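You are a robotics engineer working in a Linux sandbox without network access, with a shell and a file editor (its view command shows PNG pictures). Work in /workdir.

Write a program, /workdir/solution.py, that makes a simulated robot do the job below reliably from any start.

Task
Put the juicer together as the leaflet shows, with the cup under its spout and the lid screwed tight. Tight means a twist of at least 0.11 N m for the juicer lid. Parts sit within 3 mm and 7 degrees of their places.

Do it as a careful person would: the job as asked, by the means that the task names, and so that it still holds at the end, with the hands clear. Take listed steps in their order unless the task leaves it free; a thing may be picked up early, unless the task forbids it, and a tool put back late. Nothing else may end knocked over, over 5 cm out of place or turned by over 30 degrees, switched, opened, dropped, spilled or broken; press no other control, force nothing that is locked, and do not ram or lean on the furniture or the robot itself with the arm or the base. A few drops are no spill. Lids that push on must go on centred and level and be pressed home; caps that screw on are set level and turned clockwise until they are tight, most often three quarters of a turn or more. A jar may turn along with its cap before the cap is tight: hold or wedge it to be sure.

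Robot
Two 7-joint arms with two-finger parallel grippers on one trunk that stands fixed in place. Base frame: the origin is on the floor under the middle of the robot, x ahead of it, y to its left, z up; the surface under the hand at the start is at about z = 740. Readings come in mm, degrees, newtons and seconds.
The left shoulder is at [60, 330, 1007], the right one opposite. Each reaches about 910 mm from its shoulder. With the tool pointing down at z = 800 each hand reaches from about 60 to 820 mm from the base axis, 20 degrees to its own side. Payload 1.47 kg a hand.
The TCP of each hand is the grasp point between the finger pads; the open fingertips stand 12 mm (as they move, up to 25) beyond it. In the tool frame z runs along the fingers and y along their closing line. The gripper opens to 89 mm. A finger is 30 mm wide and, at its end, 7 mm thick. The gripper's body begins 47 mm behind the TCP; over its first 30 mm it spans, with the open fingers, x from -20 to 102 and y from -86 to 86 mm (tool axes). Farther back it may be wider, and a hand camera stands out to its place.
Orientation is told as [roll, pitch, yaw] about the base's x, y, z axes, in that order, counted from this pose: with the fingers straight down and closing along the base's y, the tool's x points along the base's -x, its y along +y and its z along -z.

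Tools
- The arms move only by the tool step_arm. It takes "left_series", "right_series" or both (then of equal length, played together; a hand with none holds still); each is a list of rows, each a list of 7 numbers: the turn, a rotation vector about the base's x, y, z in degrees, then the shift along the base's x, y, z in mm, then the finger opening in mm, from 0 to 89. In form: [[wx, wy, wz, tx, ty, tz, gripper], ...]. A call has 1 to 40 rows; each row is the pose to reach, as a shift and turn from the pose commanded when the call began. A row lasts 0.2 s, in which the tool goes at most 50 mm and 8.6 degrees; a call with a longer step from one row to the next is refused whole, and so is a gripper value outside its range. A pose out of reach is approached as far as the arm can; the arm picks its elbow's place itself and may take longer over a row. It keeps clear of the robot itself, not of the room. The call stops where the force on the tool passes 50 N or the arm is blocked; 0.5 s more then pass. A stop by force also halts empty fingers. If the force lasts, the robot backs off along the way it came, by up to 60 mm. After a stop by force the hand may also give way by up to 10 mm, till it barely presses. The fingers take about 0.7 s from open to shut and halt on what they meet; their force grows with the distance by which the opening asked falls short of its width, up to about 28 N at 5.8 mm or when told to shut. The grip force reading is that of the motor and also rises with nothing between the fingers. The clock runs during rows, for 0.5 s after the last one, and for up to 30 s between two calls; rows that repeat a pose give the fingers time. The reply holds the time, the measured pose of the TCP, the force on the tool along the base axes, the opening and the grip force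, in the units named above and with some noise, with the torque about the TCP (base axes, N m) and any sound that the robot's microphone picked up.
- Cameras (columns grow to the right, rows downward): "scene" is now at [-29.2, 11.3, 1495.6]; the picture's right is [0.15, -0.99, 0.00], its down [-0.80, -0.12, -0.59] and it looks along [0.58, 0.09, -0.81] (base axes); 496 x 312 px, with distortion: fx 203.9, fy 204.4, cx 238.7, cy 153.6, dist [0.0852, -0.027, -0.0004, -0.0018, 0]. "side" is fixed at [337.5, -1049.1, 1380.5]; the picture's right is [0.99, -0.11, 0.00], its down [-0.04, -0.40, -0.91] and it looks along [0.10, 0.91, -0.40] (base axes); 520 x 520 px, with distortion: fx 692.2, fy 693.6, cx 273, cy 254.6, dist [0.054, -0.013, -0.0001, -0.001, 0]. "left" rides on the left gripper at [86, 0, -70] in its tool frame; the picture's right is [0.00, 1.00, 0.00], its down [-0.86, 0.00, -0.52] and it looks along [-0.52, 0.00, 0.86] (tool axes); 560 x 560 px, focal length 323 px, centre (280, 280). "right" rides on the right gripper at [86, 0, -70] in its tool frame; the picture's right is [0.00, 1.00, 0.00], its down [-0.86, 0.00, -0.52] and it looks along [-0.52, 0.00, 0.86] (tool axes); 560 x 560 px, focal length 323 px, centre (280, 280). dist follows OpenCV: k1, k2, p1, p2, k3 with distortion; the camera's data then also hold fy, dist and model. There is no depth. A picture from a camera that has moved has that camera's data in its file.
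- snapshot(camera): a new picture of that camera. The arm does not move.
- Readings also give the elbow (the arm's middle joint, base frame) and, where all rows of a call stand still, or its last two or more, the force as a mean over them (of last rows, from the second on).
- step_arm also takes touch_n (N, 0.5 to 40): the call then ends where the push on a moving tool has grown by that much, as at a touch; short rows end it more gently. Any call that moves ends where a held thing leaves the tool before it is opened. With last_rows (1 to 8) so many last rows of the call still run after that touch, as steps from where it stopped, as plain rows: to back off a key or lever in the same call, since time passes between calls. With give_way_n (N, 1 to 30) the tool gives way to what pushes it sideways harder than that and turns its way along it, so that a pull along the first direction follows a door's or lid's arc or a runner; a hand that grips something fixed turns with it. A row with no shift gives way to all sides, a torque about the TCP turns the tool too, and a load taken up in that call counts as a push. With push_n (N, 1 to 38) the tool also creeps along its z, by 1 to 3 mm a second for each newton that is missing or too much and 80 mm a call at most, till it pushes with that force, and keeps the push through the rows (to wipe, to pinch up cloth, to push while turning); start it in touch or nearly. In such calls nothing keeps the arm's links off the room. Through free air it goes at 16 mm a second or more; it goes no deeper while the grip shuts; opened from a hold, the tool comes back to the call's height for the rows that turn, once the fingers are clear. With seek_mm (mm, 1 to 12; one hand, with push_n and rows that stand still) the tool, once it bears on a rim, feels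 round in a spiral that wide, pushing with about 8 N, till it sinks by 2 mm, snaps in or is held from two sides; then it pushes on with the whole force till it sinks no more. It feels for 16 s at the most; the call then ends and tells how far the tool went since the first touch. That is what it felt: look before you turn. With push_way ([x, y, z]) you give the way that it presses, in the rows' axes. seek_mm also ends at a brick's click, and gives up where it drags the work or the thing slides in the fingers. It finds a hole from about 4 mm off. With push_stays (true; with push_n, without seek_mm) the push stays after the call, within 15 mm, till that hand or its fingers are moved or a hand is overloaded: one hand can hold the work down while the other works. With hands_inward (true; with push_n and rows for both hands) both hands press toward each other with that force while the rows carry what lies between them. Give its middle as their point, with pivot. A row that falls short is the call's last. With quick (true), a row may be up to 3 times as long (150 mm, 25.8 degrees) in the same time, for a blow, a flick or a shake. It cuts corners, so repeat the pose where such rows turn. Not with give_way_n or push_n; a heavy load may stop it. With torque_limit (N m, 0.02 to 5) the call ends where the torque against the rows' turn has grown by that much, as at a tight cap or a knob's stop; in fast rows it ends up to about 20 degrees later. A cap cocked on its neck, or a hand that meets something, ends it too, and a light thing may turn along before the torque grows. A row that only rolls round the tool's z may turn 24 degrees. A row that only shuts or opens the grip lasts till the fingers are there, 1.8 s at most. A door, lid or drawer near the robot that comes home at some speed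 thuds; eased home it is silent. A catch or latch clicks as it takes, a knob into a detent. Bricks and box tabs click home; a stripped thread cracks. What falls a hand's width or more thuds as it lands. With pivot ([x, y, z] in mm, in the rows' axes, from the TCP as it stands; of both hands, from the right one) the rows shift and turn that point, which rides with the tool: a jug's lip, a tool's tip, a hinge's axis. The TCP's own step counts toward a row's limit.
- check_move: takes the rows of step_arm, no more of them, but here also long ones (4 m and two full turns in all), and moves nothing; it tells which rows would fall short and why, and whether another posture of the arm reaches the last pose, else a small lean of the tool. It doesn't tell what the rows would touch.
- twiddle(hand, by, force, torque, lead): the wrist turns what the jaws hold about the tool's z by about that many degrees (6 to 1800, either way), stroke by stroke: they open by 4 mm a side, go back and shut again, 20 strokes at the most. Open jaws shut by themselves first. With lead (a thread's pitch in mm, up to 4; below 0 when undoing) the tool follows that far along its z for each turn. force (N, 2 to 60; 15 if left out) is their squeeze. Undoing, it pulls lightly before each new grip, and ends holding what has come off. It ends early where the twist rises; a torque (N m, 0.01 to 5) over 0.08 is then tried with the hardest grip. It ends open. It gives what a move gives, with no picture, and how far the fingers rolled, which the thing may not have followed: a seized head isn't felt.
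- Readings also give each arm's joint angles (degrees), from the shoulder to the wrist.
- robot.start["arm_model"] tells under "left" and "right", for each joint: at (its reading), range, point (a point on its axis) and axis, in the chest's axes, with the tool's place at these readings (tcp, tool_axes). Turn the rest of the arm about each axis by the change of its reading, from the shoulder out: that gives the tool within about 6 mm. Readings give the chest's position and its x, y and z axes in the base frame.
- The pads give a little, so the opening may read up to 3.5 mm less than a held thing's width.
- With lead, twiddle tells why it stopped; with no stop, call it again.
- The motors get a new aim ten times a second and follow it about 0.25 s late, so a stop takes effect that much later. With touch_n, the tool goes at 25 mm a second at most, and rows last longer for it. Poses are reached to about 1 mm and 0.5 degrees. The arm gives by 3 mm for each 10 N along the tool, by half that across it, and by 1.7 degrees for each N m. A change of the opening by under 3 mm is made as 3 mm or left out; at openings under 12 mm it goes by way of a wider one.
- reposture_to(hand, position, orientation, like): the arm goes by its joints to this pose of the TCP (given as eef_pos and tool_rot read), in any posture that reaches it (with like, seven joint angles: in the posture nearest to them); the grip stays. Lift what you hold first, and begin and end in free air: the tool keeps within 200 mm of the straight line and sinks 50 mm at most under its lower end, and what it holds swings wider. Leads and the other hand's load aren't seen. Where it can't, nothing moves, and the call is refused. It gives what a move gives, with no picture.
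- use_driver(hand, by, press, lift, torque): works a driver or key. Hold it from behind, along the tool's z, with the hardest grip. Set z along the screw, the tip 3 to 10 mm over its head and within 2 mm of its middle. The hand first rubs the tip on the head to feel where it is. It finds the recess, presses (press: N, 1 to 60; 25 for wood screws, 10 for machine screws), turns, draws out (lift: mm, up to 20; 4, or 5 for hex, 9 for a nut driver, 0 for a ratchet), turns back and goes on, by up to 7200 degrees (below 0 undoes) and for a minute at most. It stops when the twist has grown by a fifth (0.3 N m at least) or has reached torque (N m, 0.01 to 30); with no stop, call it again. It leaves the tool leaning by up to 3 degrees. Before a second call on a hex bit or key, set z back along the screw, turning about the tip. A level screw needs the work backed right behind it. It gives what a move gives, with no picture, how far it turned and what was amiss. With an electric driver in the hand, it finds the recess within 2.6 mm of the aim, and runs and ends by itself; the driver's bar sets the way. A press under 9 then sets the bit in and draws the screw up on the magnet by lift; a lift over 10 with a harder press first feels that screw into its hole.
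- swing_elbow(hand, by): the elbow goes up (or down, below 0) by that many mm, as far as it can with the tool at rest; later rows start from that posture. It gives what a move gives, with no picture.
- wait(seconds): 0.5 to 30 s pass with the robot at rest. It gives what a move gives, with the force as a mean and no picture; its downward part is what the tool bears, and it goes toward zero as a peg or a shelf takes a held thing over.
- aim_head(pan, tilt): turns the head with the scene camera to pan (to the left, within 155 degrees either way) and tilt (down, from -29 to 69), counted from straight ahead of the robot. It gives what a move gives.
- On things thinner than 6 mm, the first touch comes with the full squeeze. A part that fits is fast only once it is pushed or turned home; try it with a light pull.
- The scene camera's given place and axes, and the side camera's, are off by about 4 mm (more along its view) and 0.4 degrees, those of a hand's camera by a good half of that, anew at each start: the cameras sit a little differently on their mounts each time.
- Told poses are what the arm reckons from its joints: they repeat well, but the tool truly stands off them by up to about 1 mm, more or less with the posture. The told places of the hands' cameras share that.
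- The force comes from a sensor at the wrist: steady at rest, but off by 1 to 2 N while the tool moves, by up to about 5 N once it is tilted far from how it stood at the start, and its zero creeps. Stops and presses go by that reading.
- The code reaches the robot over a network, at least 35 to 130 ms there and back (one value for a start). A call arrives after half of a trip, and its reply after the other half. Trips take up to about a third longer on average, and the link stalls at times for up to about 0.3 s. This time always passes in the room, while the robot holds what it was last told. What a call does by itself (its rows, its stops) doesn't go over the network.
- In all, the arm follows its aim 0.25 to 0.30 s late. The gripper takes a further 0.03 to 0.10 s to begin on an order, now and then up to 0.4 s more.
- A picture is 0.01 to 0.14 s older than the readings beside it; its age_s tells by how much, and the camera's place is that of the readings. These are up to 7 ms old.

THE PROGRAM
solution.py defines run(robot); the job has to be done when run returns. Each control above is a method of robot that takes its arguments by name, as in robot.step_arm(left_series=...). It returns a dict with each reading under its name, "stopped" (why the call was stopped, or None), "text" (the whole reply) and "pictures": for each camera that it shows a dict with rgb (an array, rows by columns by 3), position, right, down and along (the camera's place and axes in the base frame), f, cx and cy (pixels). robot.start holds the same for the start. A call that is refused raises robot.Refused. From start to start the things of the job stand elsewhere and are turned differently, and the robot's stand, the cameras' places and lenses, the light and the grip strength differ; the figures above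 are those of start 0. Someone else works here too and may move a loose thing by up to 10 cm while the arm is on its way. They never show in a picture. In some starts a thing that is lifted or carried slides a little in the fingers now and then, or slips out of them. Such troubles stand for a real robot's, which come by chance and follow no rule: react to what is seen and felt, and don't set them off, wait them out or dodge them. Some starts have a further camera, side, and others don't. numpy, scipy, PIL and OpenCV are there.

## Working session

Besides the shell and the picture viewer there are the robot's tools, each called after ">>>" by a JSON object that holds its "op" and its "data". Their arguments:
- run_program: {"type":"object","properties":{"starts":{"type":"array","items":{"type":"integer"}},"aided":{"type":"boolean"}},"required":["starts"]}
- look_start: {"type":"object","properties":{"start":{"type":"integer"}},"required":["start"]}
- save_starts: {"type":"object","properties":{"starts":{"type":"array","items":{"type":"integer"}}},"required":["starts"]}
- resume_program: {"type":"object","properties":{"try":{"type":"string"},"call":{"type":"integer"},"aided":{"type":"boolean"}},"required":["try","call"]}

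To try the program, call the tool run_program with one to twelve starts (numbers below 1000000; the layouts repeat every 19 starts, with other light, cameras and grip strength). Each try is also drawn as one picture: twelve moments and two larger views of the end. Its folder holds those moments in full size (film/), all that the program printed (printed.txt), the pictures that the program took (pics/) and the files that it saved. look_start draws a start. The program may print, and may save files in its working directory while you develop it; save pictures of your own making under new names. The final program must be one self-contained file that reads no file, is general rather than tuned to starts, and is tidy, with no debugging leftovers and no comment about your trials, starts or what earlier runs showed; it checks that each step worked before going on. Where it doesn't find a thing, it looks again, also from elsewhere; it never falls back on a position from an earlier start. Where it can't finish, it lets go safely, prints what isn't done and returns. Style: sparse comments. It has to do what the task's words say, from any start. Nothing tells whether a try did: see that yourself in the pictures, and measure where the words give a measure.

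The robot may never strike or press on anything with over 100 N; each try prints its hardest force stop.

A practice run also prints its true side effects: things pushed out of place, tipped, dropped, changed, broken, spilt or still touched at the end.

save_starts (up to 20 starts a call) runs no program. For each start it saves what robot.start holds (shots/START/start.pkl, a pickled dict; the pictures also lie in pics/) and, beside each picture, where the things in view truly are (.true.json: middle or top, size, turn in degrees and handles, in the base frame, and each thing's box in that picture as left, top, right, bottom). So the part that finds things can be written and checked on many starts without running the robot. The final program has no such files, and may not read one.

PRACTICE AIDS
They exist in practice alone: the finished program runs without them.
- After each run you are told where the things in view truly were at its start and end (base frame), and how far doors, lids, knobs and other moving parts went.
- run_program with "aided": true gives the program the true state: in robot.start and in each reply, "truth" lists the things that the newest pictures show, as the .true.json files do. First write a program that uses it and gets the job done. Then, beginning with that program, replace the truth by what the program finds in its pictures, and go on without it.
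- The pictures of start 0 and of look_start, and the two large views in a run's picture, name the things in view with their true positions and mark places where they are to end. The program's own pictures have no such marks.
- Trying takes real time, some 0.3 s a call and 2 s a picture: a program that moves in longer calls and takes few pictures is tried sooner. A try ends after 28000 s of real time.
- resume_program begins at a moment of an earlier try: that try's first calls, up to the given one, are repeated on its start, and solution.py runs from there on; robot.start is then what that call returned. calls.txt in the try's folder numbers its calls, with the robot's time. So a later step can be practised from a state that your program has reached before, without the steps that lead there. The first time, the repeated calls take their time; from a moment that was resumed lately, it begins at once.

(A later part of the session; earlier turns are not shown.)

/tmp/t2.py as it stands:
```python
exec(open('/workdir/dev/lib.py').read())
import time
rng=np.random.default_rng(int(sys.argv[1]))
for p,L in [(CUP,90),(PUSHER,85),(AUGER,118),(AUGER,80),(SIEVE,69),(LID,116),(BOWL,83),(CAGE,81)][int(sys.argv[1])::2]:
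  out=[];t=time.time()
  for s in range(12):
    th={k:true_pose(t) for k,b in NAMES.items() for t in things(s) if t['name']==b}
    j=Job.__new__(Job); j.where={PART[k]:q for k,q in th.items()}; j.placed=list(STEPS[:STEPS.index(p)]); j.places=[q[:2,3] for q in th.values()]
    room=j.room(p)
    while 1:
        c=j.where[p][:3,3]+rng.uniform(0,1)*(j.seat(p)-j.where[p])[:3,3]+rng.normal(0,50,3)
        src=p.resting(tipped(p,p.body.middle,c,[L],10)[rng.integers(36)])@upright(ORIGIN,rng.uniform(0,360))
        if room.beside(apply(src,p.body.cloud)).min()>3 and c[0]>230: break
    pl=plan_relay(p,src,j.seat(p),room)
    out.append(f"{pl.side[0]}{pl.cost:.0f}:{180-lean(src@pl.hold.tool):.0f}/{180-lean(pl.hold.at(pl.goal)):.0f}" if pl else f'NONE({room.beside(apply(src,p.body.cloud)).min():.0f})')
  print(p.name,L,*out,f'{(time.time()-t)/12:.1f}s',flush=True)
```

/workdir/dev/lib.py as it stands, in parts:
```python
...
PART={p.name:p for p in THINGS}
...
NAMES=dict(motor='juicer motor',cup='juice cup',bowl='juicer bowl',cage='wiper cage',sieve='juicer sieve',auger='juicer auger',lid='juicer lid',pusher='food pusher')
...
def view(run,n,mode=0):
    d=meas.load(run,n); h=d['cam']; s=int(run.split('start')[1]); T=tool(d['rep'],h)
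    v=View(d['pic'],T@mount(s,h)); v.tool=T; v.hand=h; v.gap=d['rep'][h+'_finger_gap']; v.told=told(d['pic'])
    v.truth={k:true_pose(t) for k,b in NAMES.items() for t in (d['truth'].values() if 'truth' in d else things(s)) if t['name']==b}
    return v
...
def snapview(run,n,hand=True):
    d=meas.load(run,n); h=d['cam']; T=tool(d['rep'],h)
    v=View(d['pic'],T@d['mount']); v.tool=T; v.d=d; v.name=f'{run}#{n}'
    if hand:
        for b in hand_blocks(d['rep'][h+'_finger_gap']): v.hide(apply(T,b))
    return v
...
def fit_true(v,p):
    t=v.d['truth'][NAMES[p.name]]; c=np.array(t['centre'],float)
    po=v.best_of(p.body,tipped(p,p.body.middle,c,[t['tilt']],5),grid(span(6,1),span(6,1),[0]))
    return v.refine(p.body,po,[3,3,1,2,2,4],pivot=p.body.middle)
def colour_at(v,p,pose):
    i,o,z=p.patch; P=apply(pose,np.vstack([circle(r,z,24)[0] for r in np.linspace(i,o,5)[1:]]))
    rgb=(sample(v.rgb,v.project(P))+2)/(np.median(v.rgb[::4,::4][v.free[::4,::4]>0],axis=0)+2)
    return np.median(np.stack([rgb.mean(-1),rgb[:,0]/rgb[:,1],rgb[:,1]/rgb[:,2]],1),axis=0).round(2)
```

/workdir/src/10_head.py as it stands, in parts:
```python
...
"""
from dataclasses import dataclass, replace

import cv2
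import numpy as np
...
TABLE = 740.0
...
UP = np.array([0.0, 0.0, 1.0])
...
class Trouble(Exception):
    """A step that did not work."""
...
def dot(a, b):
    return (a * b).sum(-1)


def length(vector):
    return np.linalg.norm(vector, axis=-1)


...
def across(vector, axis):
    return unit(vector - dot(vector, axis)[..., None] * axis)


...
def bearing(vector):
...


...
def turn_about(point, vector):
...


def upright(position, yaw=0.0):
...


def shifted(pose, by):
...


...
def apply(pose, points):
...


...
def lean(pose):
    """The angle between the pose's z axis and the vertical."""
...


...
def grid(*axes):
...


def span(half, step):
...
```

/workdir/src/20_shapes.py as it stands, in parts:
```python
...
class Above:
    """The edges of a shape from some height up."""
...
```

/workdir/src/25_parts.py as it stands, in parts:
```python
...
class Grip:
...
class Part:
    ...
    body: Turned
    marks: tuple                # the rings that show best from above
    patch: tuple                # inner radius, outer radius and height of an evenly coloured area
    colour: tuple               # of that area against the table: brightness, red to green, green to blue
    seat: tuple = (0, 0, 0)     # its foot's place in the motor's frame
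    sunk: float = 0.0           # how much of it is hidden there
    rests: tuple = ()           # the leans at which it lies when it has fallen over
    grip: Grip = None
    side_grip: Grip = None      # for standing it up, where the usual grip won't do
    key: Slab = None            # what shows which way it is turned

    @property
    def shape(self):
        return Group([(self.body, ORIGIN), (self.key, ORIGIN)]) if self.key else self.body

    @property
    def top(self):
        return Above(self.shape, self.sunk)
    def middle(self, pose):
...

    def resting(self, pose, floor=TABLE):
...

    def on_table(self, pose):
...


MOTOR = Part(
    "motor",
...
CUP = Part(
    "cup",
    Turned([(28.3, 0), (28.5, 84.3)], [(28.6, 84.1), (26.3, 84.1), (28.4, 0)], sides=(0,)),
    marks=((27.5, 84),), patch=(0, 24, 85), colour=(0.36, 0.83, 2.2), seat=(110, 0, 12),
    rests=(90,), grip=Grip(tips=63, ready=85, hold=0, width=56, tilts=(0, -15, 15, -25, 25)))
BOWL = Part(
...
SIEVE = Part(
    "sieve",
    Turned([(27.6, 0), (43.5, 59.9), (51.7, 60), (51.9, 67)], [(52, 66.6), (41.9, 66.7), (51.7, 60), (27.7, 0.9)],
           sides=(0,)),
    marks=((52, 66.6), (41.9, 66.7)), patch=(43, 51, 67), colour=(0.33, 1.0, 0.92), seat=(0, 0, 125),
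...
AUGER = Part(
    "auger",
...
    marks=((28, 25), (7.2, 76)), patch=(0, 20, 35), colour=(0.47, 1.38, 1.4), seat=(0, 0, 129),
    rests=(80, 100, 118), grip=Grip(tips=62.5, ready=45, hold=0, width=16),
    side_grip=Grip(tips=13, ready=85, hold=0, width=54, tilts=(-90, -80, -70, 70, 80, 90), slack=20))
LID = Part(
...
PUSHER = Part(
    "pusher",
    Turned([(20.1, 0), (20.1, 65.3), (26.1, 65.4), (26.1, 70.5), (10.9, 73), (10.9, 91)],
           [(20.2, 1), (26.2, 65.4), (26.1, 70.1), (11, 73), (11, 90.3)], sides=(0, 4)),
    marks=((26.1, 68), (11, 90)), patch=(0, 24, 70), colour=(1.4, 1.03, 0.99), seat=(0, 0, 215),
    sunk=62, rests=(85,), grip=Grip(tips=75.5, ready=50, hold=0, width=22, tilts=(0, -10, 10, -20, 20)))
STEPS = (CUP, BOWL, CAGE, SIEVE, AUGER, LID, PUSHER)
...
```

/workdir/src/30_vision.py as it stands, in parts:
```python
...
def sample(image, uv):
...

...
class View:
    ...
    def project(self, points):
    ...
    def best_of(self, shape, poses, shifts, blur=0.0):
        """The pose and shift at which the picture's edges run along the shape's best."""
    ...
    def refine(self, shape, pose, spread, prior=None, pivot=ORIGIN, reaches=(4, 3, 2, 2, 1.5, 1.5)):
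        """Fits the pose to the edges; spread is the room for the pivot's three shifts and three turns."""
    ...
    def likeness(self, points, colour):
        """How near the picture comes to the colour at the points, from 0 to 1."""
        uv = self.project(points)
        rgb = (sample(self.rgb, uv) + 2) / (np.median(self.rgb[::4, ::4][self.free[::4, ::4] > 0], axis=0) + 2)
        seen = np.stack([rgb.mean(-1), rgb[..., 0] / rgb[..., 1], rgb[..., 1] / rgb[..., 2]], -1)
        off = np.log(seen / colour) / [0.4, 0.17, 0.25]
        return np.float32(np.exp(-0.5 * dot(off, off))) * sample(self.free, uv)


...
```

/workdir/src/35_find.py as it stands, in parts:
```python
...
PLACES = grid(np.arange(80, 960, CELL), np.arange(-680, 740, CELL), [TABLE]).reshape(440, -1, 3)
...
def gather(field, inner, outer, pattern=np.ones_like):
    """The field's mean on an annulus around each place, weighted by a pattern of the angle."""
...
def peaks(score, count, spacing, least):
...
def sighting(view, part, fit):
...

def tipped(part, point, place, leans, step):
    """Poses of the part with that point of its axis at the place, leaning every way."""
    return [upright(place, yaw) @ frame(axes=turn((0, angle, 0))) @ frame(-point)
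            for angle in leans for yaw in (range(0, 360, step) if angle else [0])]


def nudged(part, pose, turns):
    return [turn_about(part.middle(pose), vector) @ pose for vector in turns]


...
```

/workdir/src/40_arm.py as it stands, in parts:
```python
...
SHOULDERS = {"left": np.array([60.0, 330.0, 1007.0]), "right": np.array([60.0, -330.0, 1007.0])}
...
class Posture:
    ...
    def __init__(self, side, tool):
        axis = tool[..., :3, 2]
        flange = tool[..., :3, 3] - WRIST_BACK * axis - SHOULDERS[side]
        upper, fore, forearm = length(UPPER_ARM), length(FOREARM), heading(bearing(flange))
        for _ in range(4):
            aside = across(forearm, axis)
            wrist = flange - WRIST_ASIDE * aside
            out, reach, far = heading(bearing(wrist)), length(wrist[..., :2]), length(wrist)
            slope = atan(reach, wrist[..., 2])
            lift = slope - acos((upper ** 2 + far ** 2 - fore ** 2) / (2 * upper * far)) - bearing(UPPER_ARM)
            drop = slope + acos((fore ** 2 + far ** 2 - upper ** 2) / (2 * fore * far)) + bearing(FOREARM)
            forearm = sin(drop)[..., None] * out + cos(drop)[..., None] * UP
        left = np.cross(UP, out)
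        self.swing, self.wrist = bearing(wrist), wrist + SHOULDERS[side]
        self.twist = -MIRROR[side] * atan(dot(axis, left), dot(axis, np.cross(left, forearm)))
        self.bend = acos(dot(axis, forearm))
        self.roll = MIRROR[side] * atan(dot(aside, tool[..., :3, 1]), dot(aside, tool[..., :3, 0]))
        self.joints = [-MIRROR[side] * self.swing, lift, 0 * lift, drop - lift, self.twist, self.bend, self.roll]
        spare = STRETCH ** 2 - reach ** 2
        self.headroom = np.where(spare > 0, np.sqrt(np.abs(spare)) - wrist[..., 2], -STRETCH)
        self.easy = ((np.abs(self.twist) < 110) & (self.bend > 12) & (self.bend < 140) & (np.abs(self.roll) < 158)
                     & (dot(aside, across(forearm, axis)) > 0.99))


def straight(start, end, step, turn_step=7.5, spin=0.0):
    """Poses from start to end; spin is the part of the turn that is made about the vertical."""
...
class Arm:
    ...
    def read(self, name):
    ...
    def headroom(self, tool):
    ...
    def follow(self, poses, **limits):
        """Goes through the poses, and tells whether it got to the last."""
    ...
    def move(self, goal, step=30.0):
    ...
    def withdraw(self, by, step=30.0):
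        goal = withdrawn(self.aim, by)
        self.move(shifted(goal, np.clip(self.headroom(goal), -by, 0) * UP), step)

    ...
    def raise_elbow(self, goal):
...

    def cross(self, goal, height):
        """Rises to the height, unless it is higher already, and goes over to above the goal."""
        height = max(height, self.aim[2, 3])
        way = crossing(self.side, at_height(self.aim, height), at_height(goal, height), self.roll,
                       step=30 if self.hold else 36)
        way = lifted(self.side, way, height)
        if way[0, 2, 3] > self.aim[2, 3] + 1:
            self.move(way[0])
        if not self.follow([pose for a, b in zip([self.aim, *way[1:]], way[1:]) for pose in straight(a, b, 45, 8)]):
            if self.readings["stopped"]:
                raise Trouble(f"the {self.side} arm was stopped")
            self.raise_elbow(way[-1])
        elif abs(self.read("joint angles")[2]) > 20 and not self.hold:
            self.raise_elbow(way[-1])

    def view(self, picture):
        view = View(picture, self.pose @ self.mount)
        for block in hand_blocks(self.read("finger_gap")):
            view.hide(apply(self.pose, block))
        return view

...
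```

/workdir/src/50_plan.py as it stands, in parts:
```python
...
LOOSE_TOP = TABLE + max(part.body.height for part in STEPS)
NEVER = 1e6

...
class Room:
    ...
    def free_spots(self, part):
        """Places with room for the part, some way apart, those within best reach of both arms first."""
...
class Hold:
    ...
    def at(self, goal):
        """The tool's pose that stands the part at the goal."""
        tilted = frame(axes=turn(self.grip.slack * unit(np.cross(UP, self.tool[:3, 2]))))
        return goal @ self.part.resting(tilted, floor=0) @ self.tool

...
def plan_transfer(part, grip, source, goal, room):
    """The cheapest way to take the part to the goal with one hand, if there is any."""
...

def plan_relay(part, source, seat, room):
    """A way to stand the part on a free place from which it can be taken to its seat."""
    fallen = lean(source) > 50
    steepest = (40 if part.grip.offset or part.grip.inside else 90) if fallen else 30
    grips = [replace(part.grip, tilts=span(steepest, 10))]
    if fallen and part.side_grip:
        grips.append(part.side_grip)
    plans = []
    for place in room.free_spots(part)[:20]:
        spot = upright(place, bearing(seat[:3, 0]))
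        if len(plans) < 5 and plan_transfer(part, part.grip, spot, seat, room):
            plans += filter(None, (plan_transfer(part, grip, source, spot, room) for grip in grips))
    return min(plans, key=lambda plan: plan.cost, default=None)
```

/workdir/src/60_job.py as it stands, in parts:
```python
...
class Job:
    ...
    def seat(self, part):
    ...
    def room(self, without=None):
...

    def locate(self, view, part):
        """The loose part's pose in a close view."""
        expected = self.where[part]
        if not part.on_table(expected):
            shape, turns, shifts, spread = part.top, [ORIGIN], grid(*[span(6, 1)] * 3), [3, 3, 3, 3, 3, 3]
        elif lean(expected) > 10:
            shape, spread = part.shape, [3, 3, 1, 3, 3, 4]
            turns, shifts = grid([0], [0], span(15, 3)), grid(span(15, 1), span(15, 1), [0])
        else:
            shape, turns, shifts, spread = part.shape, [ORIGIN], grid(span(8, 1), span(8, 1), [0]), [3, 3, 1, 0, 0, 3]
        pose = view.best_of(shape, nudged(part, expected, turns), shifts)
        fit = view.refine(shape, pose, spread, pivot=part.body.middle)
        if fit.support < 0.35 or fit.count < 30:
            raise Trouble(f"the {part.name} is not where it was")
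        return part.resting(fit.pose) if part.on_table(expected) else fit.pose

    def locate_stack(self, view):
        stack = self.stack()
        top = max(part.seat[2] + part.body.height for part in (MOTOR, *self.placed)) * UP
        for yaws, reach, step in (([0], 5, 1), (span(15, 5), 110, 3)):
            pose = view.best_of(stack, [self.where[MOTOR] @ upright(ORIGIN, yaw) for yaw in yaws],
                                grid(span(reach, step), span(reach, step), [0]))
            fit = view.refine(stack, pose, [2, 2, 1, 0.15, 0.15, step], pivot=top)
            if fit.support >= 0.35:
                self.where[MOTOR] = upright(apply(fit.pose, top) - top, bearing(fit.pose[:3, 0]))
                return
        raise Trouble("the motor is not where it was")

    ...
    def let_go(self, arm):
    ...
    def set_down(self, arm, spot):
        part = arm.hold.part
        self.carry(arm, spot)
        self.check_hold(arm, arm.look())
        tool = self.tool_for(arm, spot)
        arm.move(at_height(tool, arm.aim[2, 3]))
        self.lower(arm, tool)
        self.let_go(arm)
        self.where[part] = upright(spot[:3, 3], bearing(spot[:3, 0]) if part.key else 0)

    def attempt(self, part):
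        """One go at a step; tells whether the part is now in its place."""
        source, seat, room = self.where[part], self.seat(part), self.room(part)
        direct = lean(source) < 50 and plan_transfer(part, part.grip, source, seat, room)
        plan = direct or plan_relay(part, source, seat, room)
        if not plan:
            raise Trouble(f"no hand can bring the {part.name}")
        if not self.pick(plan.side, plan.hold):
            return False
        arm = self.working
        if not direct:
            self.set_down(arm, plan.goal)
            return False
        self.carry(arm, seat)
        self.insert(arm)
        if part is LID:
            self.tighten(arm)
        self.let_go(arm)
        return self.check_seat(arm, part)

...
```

View /tmp/a.png

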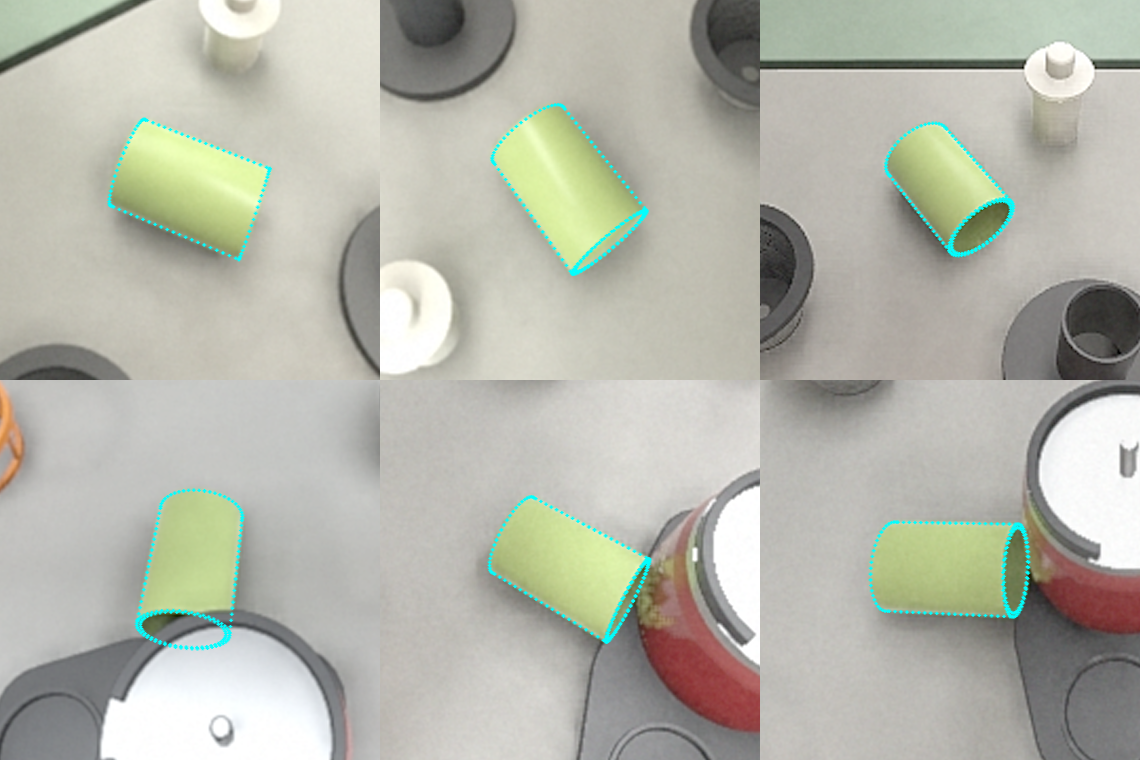

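```bash
cd /workdir && python - <<'P'
def edit(f,*pairs):
    s=open(f).read()
    for a,b in pairs:
        assert s.count(a)==1,(f,a,s.count(a))
        s=s.replace(a,b)
    open(f,'w').write(s)
open('dev/ed.py','w').write('''def edit(f,*pairs):
    f='/workdir/src/'+f; s=open(f).read()
    for a,b in pairs:
        assert s.count(a)==1,(f,a,s.count(a))
        s=s.replace(a,b)
    open(f,'w').write(s)
def between(f,a,b,new):
    f='/workdir/src/'+f; s=open(f).read(); i=s.index(a); j=s.index(b,i+1) if b else len(s)
    open(f,'w').write(s[:i]+new+s[j:])
''')
exec(open('dev/ed.py').read())
edit('25_parts.py',
("    side_grip: Grip = None      # for standing it up, where the usual grip won't do\n","    waist: Grip = None          # across its body, for when it lies\n"),
("patch=(0, 24, 85), colour=(0.36, 0.83, 2.2)","patch=(0, 22, 70), colour=(0.55, 0.86, 1.9)"),
("tilts=(0, -15, 15, -25, 25)))","tilts=(0, -15, 15, -25, 25)),\n    waist=Grip(tips=22, ready=85, hold=0, width=56, tilts=SIDEWAYS, slack=15))"),
("side_grip=Grip(tips=13, ready=85, hold=0, width=54, tilts=(-90, -80, -70, 70, 80, 90), slack=20))","waist=Grip(tips=13, ready=85, hold=0, width=55, tilts=SIDEWAYS, slack=20))"),
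("tilts=(0, -10, 10, -20, 20)))","tilts=(0, -10, 10, -20, 20)),\n    waist=Grip(tips=18, ready=70, hold=0, width=40, tilts=SIDEWAYS, slack=10))"),
("MOTOR = Part(","SIDEWAYS = tuple(way * tilt for way in (-1, 1) for tilt in (60, 70, 80, 90, 105, 120, 135))\n\nMOTOR = Part("))
edit('30_vision.py',
("        off = np.log(seen / colour) / [0.4, 0.17, 0.25]\n","        vivid = length(np.log(colour[1:]))\n        off = np.log(seen / colour) / [0.4 + 0.5 * vivid, 0.17, 0.25]\n"))
between('35_find.py','def nudged(',None,'''def close_in(view, shape, pose, pivot, depth):
    """Fits a pose that may be off by a centimetre and ten degrees, and in height by the depth."""
    for scale in (1.0, 0.35):
        poses = [pose @ turn_about(pivot, vector) for vector in scale * grid(span(12, 6), span(12, 6), [0])]
        pose = view.best_of(shape, poses, scale * grid(span(15, 3), span(15, 3), span(depth, 6)), blur=1.5 * scale)
    return view.refine(shape, pose, [4, 4, 1 + depth / 3, 4, 4, 4], pivot=pivot)


def find_lying(view, part):
    """Sightings of the part on its side, near patches of its colour and size."""
    body = part.body
    colour = view.likeness(PLACES + body.radius * UP, part.colour)
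    patches = gather(colour, 0, body.radius) - gather(colour, body.size + 10, body.size + 30)
    for place in peaks(patches, count=4, spacing=body.size, least=0.08):
        poses = [part.resting(pose) for pose in tipped(body.middle, place, part.rests, 15)]
        pose = view.best_of(body, poses, grid(span(27, 3), span(27, 3), [0]), blur=1.5)
        yield sighting(view, part, close_in(view, body, pose, body.middle, depth=0))


def find_perched(view, part, seat):
    """A sighting of the part in its seat, or askew on top of it."""
    shape, top = Above(part.body, part.sunk), part.body.height * UP
    poses = tipped(top, apply(seat, top), (0, 12, 24, 36, 48), 30)
    pose = view.best_of(shape, poses, grid(span(56, 4), span(56, 4), np.arange(0, 80, 8)), blur=2.0)
    yield sighting(view, part, close_in(view, shape, pose, top, depth=12))
''')
edit('35_find.py',('def tipped(part, point, place, leans, step):\n    """Poses of the part with that point of its axis at the place, leaning every way."""','def tipped(point, place, leans, step):\n    """Poses that bring the point to the place, leaning every way."""'))
edit('40_arm.py',
("                     & (dot(aside, across(forearm, axis)) > 0.99))","                     & (dot(aside, across(forearm, axis)) > 0.99) & (reach > 130)\n                     & (length((self.wrist - SHOULDERS[side] * [1, -1, 1])[..., :2]) > 240))"),
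("        self.move(shifted(goal, np.clip(self.headroom(goal), -by, 0) * UP), step)","        self.follow(straight(self.aim, shifted(goal, np.clip(self.headroom(goal), -by, 0) * UP), step))"))
between('40_arm.py',"        if way[0, 2, 3] > self.aim[2, 3] + 1:","    def view(self",'''        if way[0, 2, 3] > self.aim[2, 3] + 1:
            self.get_to([way[0]], step=30)
        self.get_to(way[1:], step=45)
        if abs(self.read("joint angles")[2]) > 20 and not self.hold:
            self.raise_elbow(way[-1])

''')
edit('40_arm.py',("    def cross(self",'''    def get_to(self, corners, step):
        """Goes by the corners, or by the joints where the arm's posture doesn't allow that."""
        if not self.follow([pose for a, b in zip([self.aim, *corners], corners) for pose in straight(a, b, step, 8)]):
            if self.readings["stopped"]:
                raise Trouble(f"the {self.side} arm was stopped")
            self.raise_elbow(corners[-1])

    def cross(self'''))
between('50_plan.py','def plan_relay',None,'''def relay_grips(part, source):
    """The grips to choose from, in rounds; a fallen part that can't be stood up is first laid in the open."""
    if lean(source) < FALLEN:
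        return [[replace(part.grip, tilts=span(30, 10))]]
    usual = replace(part.grip, tilts=span(40 if part.grip.offset or part.grip.inside else 90, 10))
    if part.waist:
        return [[usual, part.waist], [replace(part.waist, slack=part.rests[0])]]
    return [[usual]]


def plan_relay(part, source, seat, room):
    """A way to bring the part to a free place from which it can be taken to its seat."""
    spots = (upright(place, bearing(seat[:3, 0])) for place in room.free_spots(part)[:20])
    spots = list(islice((spot for spot in spots if plan_transfer(part, part.grip, spot, seat, room)), 6))
    for grips in relay_grips(part, source):
        plans = [plan for grip in grips for spot in spots if (plan := plan_transfer(part, grip, source, spot, room))]
        if plans:
            return min(plans, key=lambda plan: plan.cost)
    return None
''')
edit('50_plan.py',("NEVER = 1e6","FALLEN = 50.0\nNEVER = 1e6"),
("        return goal @ self.part.resting(tilted, floor=0) @ self.tool","        middle = apply(tilted, self.part.body.middle) * [1, 1, 0]\n        return goal @ self.part.resting(shifted(tilted, -middle), floor=0) @ self.tool"))
edit('10_head.py',("from dataclasses import dataclass, replace\n","from dataclasses import dataclass, replace\nfrom itertools import islice\n"))
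between('60_job.py','    def locate(self','    def locate_stack','''    def locate(self, view, part):
        """The loose part's pose in a close view."""
        expected = self.where[part]
        if part.on_table(expected) and lean(expected) < 4:
            pose = view.best_of(part.shape, [expected], grid(span(8, 1), span(8, 1), [0]))
            fit = view.refine(part.shape, pose, [3, 3, 1, 0, 0, 3])
            if fit.support >= 0.45 and fit.count >= 50:
                return part.resting(fit.pose)
        fit = close_in(view, part.shape if part.on_table(expected) else part.top, expected, part.body.middle, depth=12)
        if fit.support < 0.35 or fit.count < 30:
            raise Trouble(f"the {part.name} is not where it was")
        return part.resting(fit.pose) if part.on_table(fit.pose) else fit.pose

''')
edit('60_job.py',("lean(source) < 50","lean(source) < FALLEN"),
('''        self.let_go(arm)
        self.where[part] = upright(spot[:3, 3], bearing(spot[:3, 0]) if part.key else 0)
''','''        self.let_go(arm)
        pose = self.where[part]
        self.where[part] = part.resting(pose) if lean(pose) > FALLEN else upright((*pose[:2, 3], TABLE), bearing(pose[:3, 0]))
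'''))
P
sed -i 's/tipped(p,p.body.middle/tipped(p.body.middle/' dev/lib.py /tmp/t2.py
cat > /tmp/t.py <<'P'
exec(open('/workdir/dev/lib.py').read())
import time
for r,n in [('023_start3',6),('023_start3',7),('023_start3',9),('023_start8',6),('023_start8',7),('023_start8',9)]:
    v=snapview(r,n); print(r,n,[(round(float(s.merit),2),CUP.middle(s.pose).round(),round(lean(s.pose))) for s in find_lying(v,CUP)])
for p in (PUSHER,CUP,SIEVE,AUGER):
  for n in range(35,41):
    v=snapview('021_start7',n); c=np.array(v.d['truth'][NAMES[p.name]]['centre']); t=time.time()
    if sample(v.free,v.project(c[None]))[0]<.5: continue
    f=fit_true(v,p)
    print(p.name,n,colour_at(v,p,f.pose),round(f.support,2),[(round(float(s.merit),2),int(length(p.middle(s.pose)-c)),round(lean(s.pose))) for s in find_lying(v,p)],round(time.time()-t,1))
v=snapview('023_start8',7); d=v.d; j=Job.__new__(Job); j.where={PART[k]:q for k,q in d['where'].items()}; j.placed=[]; j.places=d['places']
src=fit_true(v,CUP).pose; pl=plan_relay(CUP,src,j.seat(CUP),j.room(CUP)); print(pl.side,pl.cost,pl.hold.grip,180-lean(src@pl.hold.tool),180-lean(pl.hold.at(pl.goal)))
P
python /tmp/t.py
```

```text
023_start3 6 [(0.71, array([ 527., -244.,  769.]), 92), (0.64, array([ 527., -244.,  769.]), 89)]
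023_start3 7 [(0.52, array([ 527., -245.,  769.]), 90), (0.04, array([ 525., -219.,  768.]), 85)]
023_start3 9 [(0.64, array([ 527., -243.,  768.]), 89), (0.64, array([ 527., -243.,  768.]), 89), (0.0, array([737.,  91., 768.]), 87)]
023_start8 6 [(0.56, array([576.,  65., 768.]), 97), (0.42, array([587.,  64., 769.]), 79), (0.47, array([842.,  16., 769.]), 90), (0.09, array([858., -80., 769.]), 99)]
023_start8 7 [(0.66, array([574.,  63., 769.]), 84), (0.47, array([562.,  50., 769.]), 105), (0.06, array([829.,  -4., 769.]), 88), (0.38, array([595.,  55., 768.]), 93)]
023_start8 9 [(0.7, array([574.,  63., 769.]), 82), (0.72, array([574.,  63., 769.]), 97), (0.04, array([862.,  -5., 769.]), 90)]
pusher 35 [1.33 0.99 1.01] 0.61 [(0.26, 203, 91), (0.46, 184, 98), (0.55, 450, 89), (0.26, 530, 98)] 0.7
pusher 36 [0.71 1.57 1.38] 0.29 [(0.09, 590, 79), (0.3, 317, 100), (0.36, 317, 98), (0.49, 582, 75)] 0.7
pusher 37 [1.64 1.04 0.95] 0.78 [(0.61, 588, 72), (0.25, 421, 87), (0.52, 578, 93), (0.0, 406, 91)] 0.7
pusher 38 [1.44 0.99 1.  ] 0.71 [(0.21, 384, 74), (0.22, 163, 60), (0.36, 229, 93), (0.27, 435, 92)] 0.7
pusher 39 [1.24 1.04 0.97] 0.77 [(0.36, 355, 88), (0.23, 250, 82), (0.33, 201, 95), (0.14, 412, 72)] 0.6
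cup 35 [0.24 1.05 1.03] 0.48 [] 0.1
cup 37 [0.88 0.91 1.63] 0.87 [(0.68, 3, 86), (0.68, 3, 86), (0.19, 54, 107)] 0.5
cup 39 [1.   1.07 0.99] 0.37 [(0.14, 46, 94), (0.03, 184, 97)] 0.4
cup 40 [0.84 0.9  1.66] 0.72 [(0.46, 18, 94), (0.58, 1, 88), (0.05, 203, 81), (0.06, 60, 98)] 0.6
sieve 35 [0.47 1.86 2.35] 0.31 [(0.1, 624, 57), (0.16, 734, 62), (0.12, 489, 62), (0.12, 491, 66)] 0.6
sieve 36 [0.77 0.99 1.  ] 0.39 [(0.12, 321, 52), (0.21, 125, 73), (0.09, 398, 67), (0.15, 339, 62)] 0.6
sieve 37 [0.5  1.05 0.94] 0.8 [(0.14, 305, 52), (0.11, 344, 64), (0.15, 237, 78), (0.13, 318, 50)] 0.6
sieve 38 [0.42 0.99 0.97] 0.62 [(0.13, 466, 68), (0.1, 347, 54), (0.14, 401, 82), (0.15, 325, 65)] 0.7
sieve 39 [0.39 1.04 0.94] 0.7 [(0.18, 342, 82), (0.07, 381, 78), (0.09, 336, 58), (0.15, 105, 64)] 0.7
sieve 40 [0.39 1.03 0.95] 0.68 [(0.14, 116, 71), (0.3, 3, 74), (0.11, 266, 63), (0.11, 260, 60)] 0.7
auger 35 [0.38 1.31 1.33] 0.32 [(0.24, 20, 84), (0.21, 579, 63), (0.1, 404, 110), (0.21, 330, 111)] 1.1
auger 36 [0.45 1.35 1.4 ] 0.7 [(0.43, 18, 121), (0.35, 780, 70), (0.32, 662, 131), (0.2, 861, 80)] 1.1
auger 37 [0.69 1.36 1.19] 0.75 [(0.62, 4, 111), (0.44, 35, 94), (0.65, 4, 112), (0.18, 663, 110)] 1.1
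auger 38 [0.52 1.39 1.42] 0.83 [(0.79, 1, 115), (0.44, 518, 106), (0.44, 445, 107), (0.29, 581, 124)] 1.1
left 2.8891156250446532 Grip(tips=22, ready=85, hold=0, width=56, offset=0.0, tilts=(-60, -70, -80, -90, -105, -120, -135, 60, 70, 80, 90, 105, 120, 135), slack=90) 8.284434731804652 0.0
```

```bash
cd /workdir && ls && wc -l src/* && cat build.sh && cat src/10_head.py src/20_shapes.py src/25_parts.py
```

```text
build.sh
dev
pics
runs
shots
solution.py
src
start0
  127 src/10_head.py
  122 src/20_shapes.py
  111 src/25_parts.py
  126 src/30_vision.py
   99 src/35_find.py
  221 src/40_arm.py
  182 src/50_plan.py
  405 src/60_job.py
 1393 total
#!/bin/sh
cd /workdir
python - "$1" <<'P'
import glob,sys
s='\n\n'.join(open(f).read().rstrip('\n')+'\n' for f in sorted(glob.glob('src/*.py')))
if sys.argv[1]=='dev': s+=open('dev/hooks.py').read()
open('solution.py','w').write(s); compile(s,'s','exec'); print(len(s.split('\n')),'lines')
P
"""Assembles the slow juicer in the leaflet's order: cup, bowl, cage, sieve, auger, lid, pusher.

Lengths are in mm, angles in degrees, poses are 4 x 4 matrices in the base frame.
"""
from dataclasses import dataclass, replace
from itertools import islice

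import cv2
import numpy as np
from scipy.spatial.transform import Rotation

TABLE = 740.0
HANDS = ("left", "right")
ORIGIN = np.zeros(3)
UP = np.array([0.0, 0.0, 1.0])
TOOL_DOWN = np.diag([-1.0, 1.0, -1.0])


class Trouble(Exception):
    """A step that did not work."""


# ---------------------------------------------------------------- vectors and poses

def sin(angle):
    return np.sin(np.radians(angle))


def cos(angle):
    return np.cos(np.radians(angle))


def acos(ratio):
    return np.degrees(np.arccos(np.clip(ratio, -1, 1)))


def atan(y, x):
    return np.degrees(np.arctan2(y, x))


def wrap(angle):
    return (angle + 180.0) % 360.0 - 180.0


def dot(a, b):
    return (a * b).sum(-1)


def length(vector):
    return np.linalg.norm(vector, axis=-1)


def unit(vector):
    return vector / (length(vector)[..., None] + 1e-9)


def across(vector, axis):
    return unit(vector - dot(vector, axis)[..., None] * axis)


def heading(angle):
    return np.stack([cos(angle), sin(angle), np.zeros_like(angle)], -1)


def bearing(vector):
    return atan(vector[..., 1], vector[..., 0])


def frame(position=ORIGIN, axes=np.eye(3)):
    pose = np.eye(4)
    pose[:3, :3], pose[:3, 3] = axes, position
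    return pose


def turn(vector):
    return Rotation.from_rotvec(vector, degrees=True).as_matrix()


def turn_between(start, end):
    return Rotation.from_matrix(end[:3, :3] @ start[:3, :3].T).as_rotvec(degrees=True)


def turn_about(point, vector):
    return frame(point, turn(vector)) @ frame(-point)


def upright(position, yaw=0.0):
    return frame(position, turn(yaw * UP))


def shifted(pose, by):
    pose = np.array(pose)
    pose[..., :3, 3] += by
    return pose


def at_height(pose, z):
    pose = np.array(pose)
    pose[..., 2, 3] = z
    return pose


def apply(pose, points):
    moved = np.asarray(points, float) @ np.swapaxes(pose[..., :3, :3], -1, -2)
    return moved + (pose[:3, 3] if pose.ndim == 2 else pose[..., None, :3, 3])


def inverse(pose):
    return np.linalg.inv(pose)


def lean(pose):
    """The angle between the pose's z axis and the vertical."""
    return acos(pose[..., 2, 2])


def apart(a, b):
    return length(a[:2, 3] - b[:2, 3])


def grid(*axes):
    return np.stack(np.meshgrid(*axes, indexing="ij"), -1).reshape(-1, len(axes)).astype(float)


def span(half, step):
    n = int(round(half / step))
    return np.arange(-n, n + 1) * step
# ---------------------------------------------------------------- shapes
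# A shape gives the edges that show from an eye in its own frame, as points and their tangents.

def mirrored(segments):
    segments = np.reshape(segments, (-1, 2, 3))
    return np.vstack([segments, segments * [1, -1, 1]])


def circle(radius, z, count=None):
    angles = np.linspace(0, 360, count or int(16 + 1.2 * radius), endpoint=False)
    return radius * heading(angles) + z * UP, heading(angles + 90)


def line(start, end, spacing):
    count = max(2, int(length(end - start) / spacing))
    return np.linspace(start, end, 2 * count + 1)[1::2], np.tile(unit(end - start), (count, 1))


def joined(pieces):
    return tuple(np.vstack(column) for column in zip(*pieces))


class Wires:
    """Straight edges."""

    def __init__(self, segments, spacing):
        self.points, self.tangents = joined(line(start, end, spacing) for start, end in segments)

    def edges(self, eye):
        return self.points, self.tangents

    def covers(self, points, eye):
        return np.zeros(len(points), bool)


class Slab(Wires):
    """A convex plate, given by one half of its outline."""

    def __init__(self, corners, bottom, top, spacing):
        super().__init__(mirrored([[*a, 0, *b, 0] for a, b in zip(corners, corners[1:])]), spacing)
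        self.bottom, self.top = bottom, top
        self.outward = np.cross(self.tangents, UP)
        self.outward *= np.sign(dot(self.points - self.points.mean(0), self.outward))[:, None]

    def edges(self, eye):
        facing = dot(eye - self.points, self.outward)[:, None] > 0
        return self.points + np.where(facing, self.bottom, self.top) * UP, self.tangents


class Turned:
    """A body of revolution: its outer profile and its sharp rings as (radius, height) pairs.

    The sides are those stretches of the profile whose contour shows.
    """

    def __init__(self, profile, rings, sides=(), opaque=True):
        self.profile, self.sides, self.opaque = np.array(profile, float), sides, opaque
        self.radius, self.height = self.profile.max(0)
        self.middle, self.size = self.height / 2 * UP, np.hypot(self.radius, self.height / 2)
        self.rings = [circle(*ring) for ring in rings]
        self.cloud = np.vstack([circle(r, z, 24)[0] for r, z in self.profile])

    def covers(self, points, eye):
        """Whether the body stands between each of the points and the eye."""
        steps = np.linspace(2, length(points - self.middle) + self.size, 36, axis=1)
        rays = points[:, None] + steps[..., None] * unit(eye - points)[:, None]
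        limit = np.interp(rays[..., 2], self.profile[:, 1], self.profile[:, 0] - 0.15, left=0, right=0)
        return (length(rays[..., :2]) < limit).any(1)

    def contour(self, eye):
        """Lines along the sides where they turn away from the eye, and the arcs that join them."""
        grazing = {}
        for i in self.sides:
            (r0, z0), (r1, z1) = self.profile[i:i + 2]
            grazing[i] = acos((r0 + (r1 - r0) * (eye[2] - z0) / (z1 - z0)) / max(length(eye[:2]), 1.0))
            for way in (-1, 1) if 25 < grazing[i] < 155 else ():
                out = heading(bearing(eye) + way * grazing[i])
                yield line(r0 * out + z0 * UP, r1 * out + z1 * UP, 4)
            if i - 1 in grazing:
                points, tangents = circle(r0, z0)
                away = np.abs(wrap(bearing(points) - bearing(eye)))
                between = (away > grazing[i - 1]) & (away < grazing[i])
                yield points[between], tangents[between]

    def edges(self, eye):
        points, tangents = joined([*self.rings, *self.contour(eye)])
        shown = ~self.covers(points, eye) if self.opaque else slice(None)
        return points[shown], tangents[shown]


class Group:
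    """Shapes that hide one another, each with its offset; screens only hide."""

    def __init__(self, members, screens=()):
        self.members, self.screens = list(members), list(screens)

    def covers(self, points, eye, apart_from=None):
        covered = np.zeros(len(points), bool)
        for shape, offset in self.members + self.screens:
            if shape is not apart_from:
                covered |= shape.covers(points - offset, eye - offset)
        return covered

    def edges(self, eye):
        pieces = []
        for shape, offset in self.members:
            points, tangents = shape.edges(eye - offset)
            shown = ~self.covers(points + offset, eye, apart_from=shape)
            pieces.append((points[shown] + offset, tangents[shown]))
        return joined(pieces)


class Above:
    """The edges of a shape from some height up."""

    def __init__(self, shape, height):
        self.shape, self.height = shape, height

    def edges(self, eye):
        points, tangents = self.shape.edges(eye)
        shown = points[:, 2] >= self.height
        return points[shown], tangents[shown]
# ---------------------------------------------------------------- the juicer's parts

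@dataclass(frozen=True)
class Grip:
    tips: float                 # height of the holding fingertips over the part's foot
    ready: float                # openings: on the way in, as asked to hold, as read when holding
    hold: float
    width: float
    offset: float = 0.0         # of the TCP from the part's axis, along the closing line
    tilts: tuple = (0,)         # of the tool against the part's axis
    slack: float = 0.0          # the lean at which the part is let go, to right itself

    @property
    def inside(self):
        return self.hold > self.ready


@dataclass(frozen=True, eq=False)
class Part:
    name: str
    body: Turned
    marks: tuple                # the rings that show best from above
    patch: tuple                # inner radius, outer radius and height of an evenly coloured area
    colour: tuple               # of that area against the table: brightness, red to green, green to blue
    seat: tuple = (0, 0, 0)     # its foot's place in the motor's frame
    sunk: float = 0.0           # how much of it is hidden there
    rests: tuple = ()           # the leans at which it lies when it has fallen over
    grip: Grip = None
    waist: Grip = None          # across its body, for when it lies
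    key: Slab = None            # what shows which way it is turned

    @property
    def shape(self):
        return Group([(self.body, ORIGIN), (self.key, ORIGIN)]) if self.key else self.body

    @property
    def top(self):
        return Above(self.shape, self.sunk)

    def middle(self, pose):
        return apply(pose, self.body.middle)

    def resting(self, pose, floor=TABLE):
        return shifted(pose, (floor - apply(pose, self.body.cloud)[:, 2].min()) * UP)

    def on_table(self, pose):
        return pose[2, 3] < self.resting(pose)[2, 3] + 5


SIDEWAYS = tuple(way * tilt for way in (-1, 1) for tilt in (60, 70, 80, 90, 105, 120, 135))

MOTOR = Part(
    "motor",
    Turned([(64, 12), (64, 40), (62.5, 75), (60, 100), (57.2, 111.5), (55.4, 120), (54.9, 131.5)],
           [(54.9, 131.5), (49.1, 131.5), (55.5, 120), (57.3, 111.5), (64.2, 12.5)], sides=(0, 1, 2)),
    marks=((54.9, 131.5), (49.1, 131.5)), patch=(50, 54, 131), colour=(0.4, 0.98, 0.93),
    key=Slab([(-67.5, 0), (-67.5, 43), (-64.5, 55), (-55, 64.5), (-43, 67.3), (70, 67.3), (132, 45.8),
              (145, 37), (149.5, 24), (149.5, 0)], 1, 11.5, spacing=5))
CUP = Part(
    "cup",
    Turned([(28.3, 0), (28.5, 84.3)], [(28.6, 84.1), (26.3, 84.1), (28.4, 0)], sides=(0,)),
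    marks=((27.5, 84),), patch=(0, 22, 70), colour=(0.55, 0.86, 1.9), seat=(110, 0, 12),
    rests=(90,), grip=Grip(tips=63, ready=85, hold=0, width=56, tilts=(0, -15, 15, -25, 25)),
    waist=Grip(tips=22, ready=85, hold=0, width=56, tilts=SIDEWAYS, slack=15))
BOWL = Part(
    "bowl",
    Turned([(47.8, 0), (56, 64), (56, 84)], [(56, 83.8), (52.8, 83.8), (45.2, 4.5), (47.8, 0.3)], opaque=False),
    marks=((55.5, 84), (45.5, 4)), patch=(10, 50, 84), colour=(0.82, 0.96, 0.98), seat=(0, 0, 120),
    rests=(83,), grip=Grip(tips=66.5, ready=30, hold=0, width=4.8, offset=54.5),
    key=Slab([(54, 7.7), (102.8, 7.7), (102.8, 0)], 5.5, 17, spacing=2))
CAGE = Part(
    "cage",
    Turned([(42, 0), (49.3, 47), (49.3, 56)], [(49.3, 56), (45.3, 56), (45, 47.2), (39.7, 8.8), (39.7, 0.9)],
           opaque=False),
    marks=((49.3, 56), (45.3, 56)), patch=(46, 48.5, 56), colour=(0.95, 1.65, 1.75), seat=(0, 0, 125),
    sunk=40, rests=(81,), grip=Grip(tips=46, ready=54, hold=73, width=73))
SIEVE = Part(
    "sieve",
    Turned([(27.6, 0), (43.5, 59.9), (51.7, 60), (51.9, 67)], [(52, 66.6), (41.9, 66.7), (51.7, 60), (27.7, 0.9)],
           sides=(0,)),
    marks=((52, 66.6), (41.9, 66.7)), patch=(43, 51, 67), colour=(0.33, 1.0, 0.92), seat=(0, 0, 125),
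    sunk=62, rests=(69,), grip=Grip(tips=53, ready=44, hold=63, width=63))
AUGER = Part(
    "auger",
    Turned([(21.5, 0), (26, 14), (27.8, 27), (25.5, 38), (20, 50), (7.9, 60.6), (7.8, 76)],
           [(7.8, 75.6), (8, 60.6), (21.5, 0)], sides=range(6)),
    marks=((28, 25), (7.2, 76)), patch=(0, 20, 35), colour=(0.47, 1.38, 1.4), seat=(0, 0, 129),
    rests=(80, 100, 118), grip=Grip(tips=62.5, ready=45, hold=0, width=16),
    waist=Grip(tips=13, ready=85, hold=0, width=55, tilts=SIDEWAYS, slack=20))
LID = Part(
    "lid",
    Turned([(60.3, 0), (60.5, 12), (24.3, 14), (24.3, 86.6)],
           [(60.3, 0.1), (60.6, 11.5), (24.3, 86.4), (21.9, 86.6), (24.4, 14.2)], sides=(2,)),
    marks=((60.5, 6), (23.5, 86.5)), patch=(28, 58, 12), colour=(0.4, 1.0, 0.93), seat=(0, 0, 194),
    rests=(116,), grip=Grip(tips=55.3, ready=80, hold=0, width=48.8))
PUSHER = Part(
    "pusher",
    Turned([(20.1, 0), (20.1, 65.3), (26.1, 65.4), (26.1, 70.5), (10.9, 73), (10.9, 91)],
           [(20.2, 1), (26.2, 65.4), (26.1, 70.1), (11, 73), (11, 90.3)], sides=(0, 4)),
    marks=((26.1, 68), (11, 90)), patch=(0, 24, 70), colour=(1.4, 1.03, 0.99), seat=(0, 0, 215),
    sunk=62, rests=(85,), grip=Grip(tips=75.5, ready=50, hold=0, width=22, tilts=(0, -10, 10, -20, 20)),
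    waist=Grip(tips=18, ready=70, hold=0, width=40, tilts=SIDEWAYS, slack=10))
STEPS = (CUP, BOWL, CAGE, SIEVE, AUGER, LID, PUSHER)
THINGS = (MOTOR, *STEPS)

OPEN_FINGERS = Wires(mirrored([
    [15.7, -52.4, -30.9, 15.6, -52.4, -10.2], [16.7, -50.7, -7.5, 16.7, -50.7, 6.1],
    [16.9, -50.1, 8.1, 16.9, -45.5, 8.2], [11.0, -44.0, 9.8, -11.1, -43.9, 9.4],
    [-14.2, -44.3, 5.5, -14.5, -44.4, -26.3], [18.0, -54.2, -31.4, 17.6, -51.3, -30.4],
    [19.6, -56.6, -38.4, 19.3, -55.6, -34.9]]), spacing=1.2)
CAMERA_MOUNT = frame((85.66, 0, -70.43), turn((0, -31.14, 0)) @ turn((0, 0, 90)))
```

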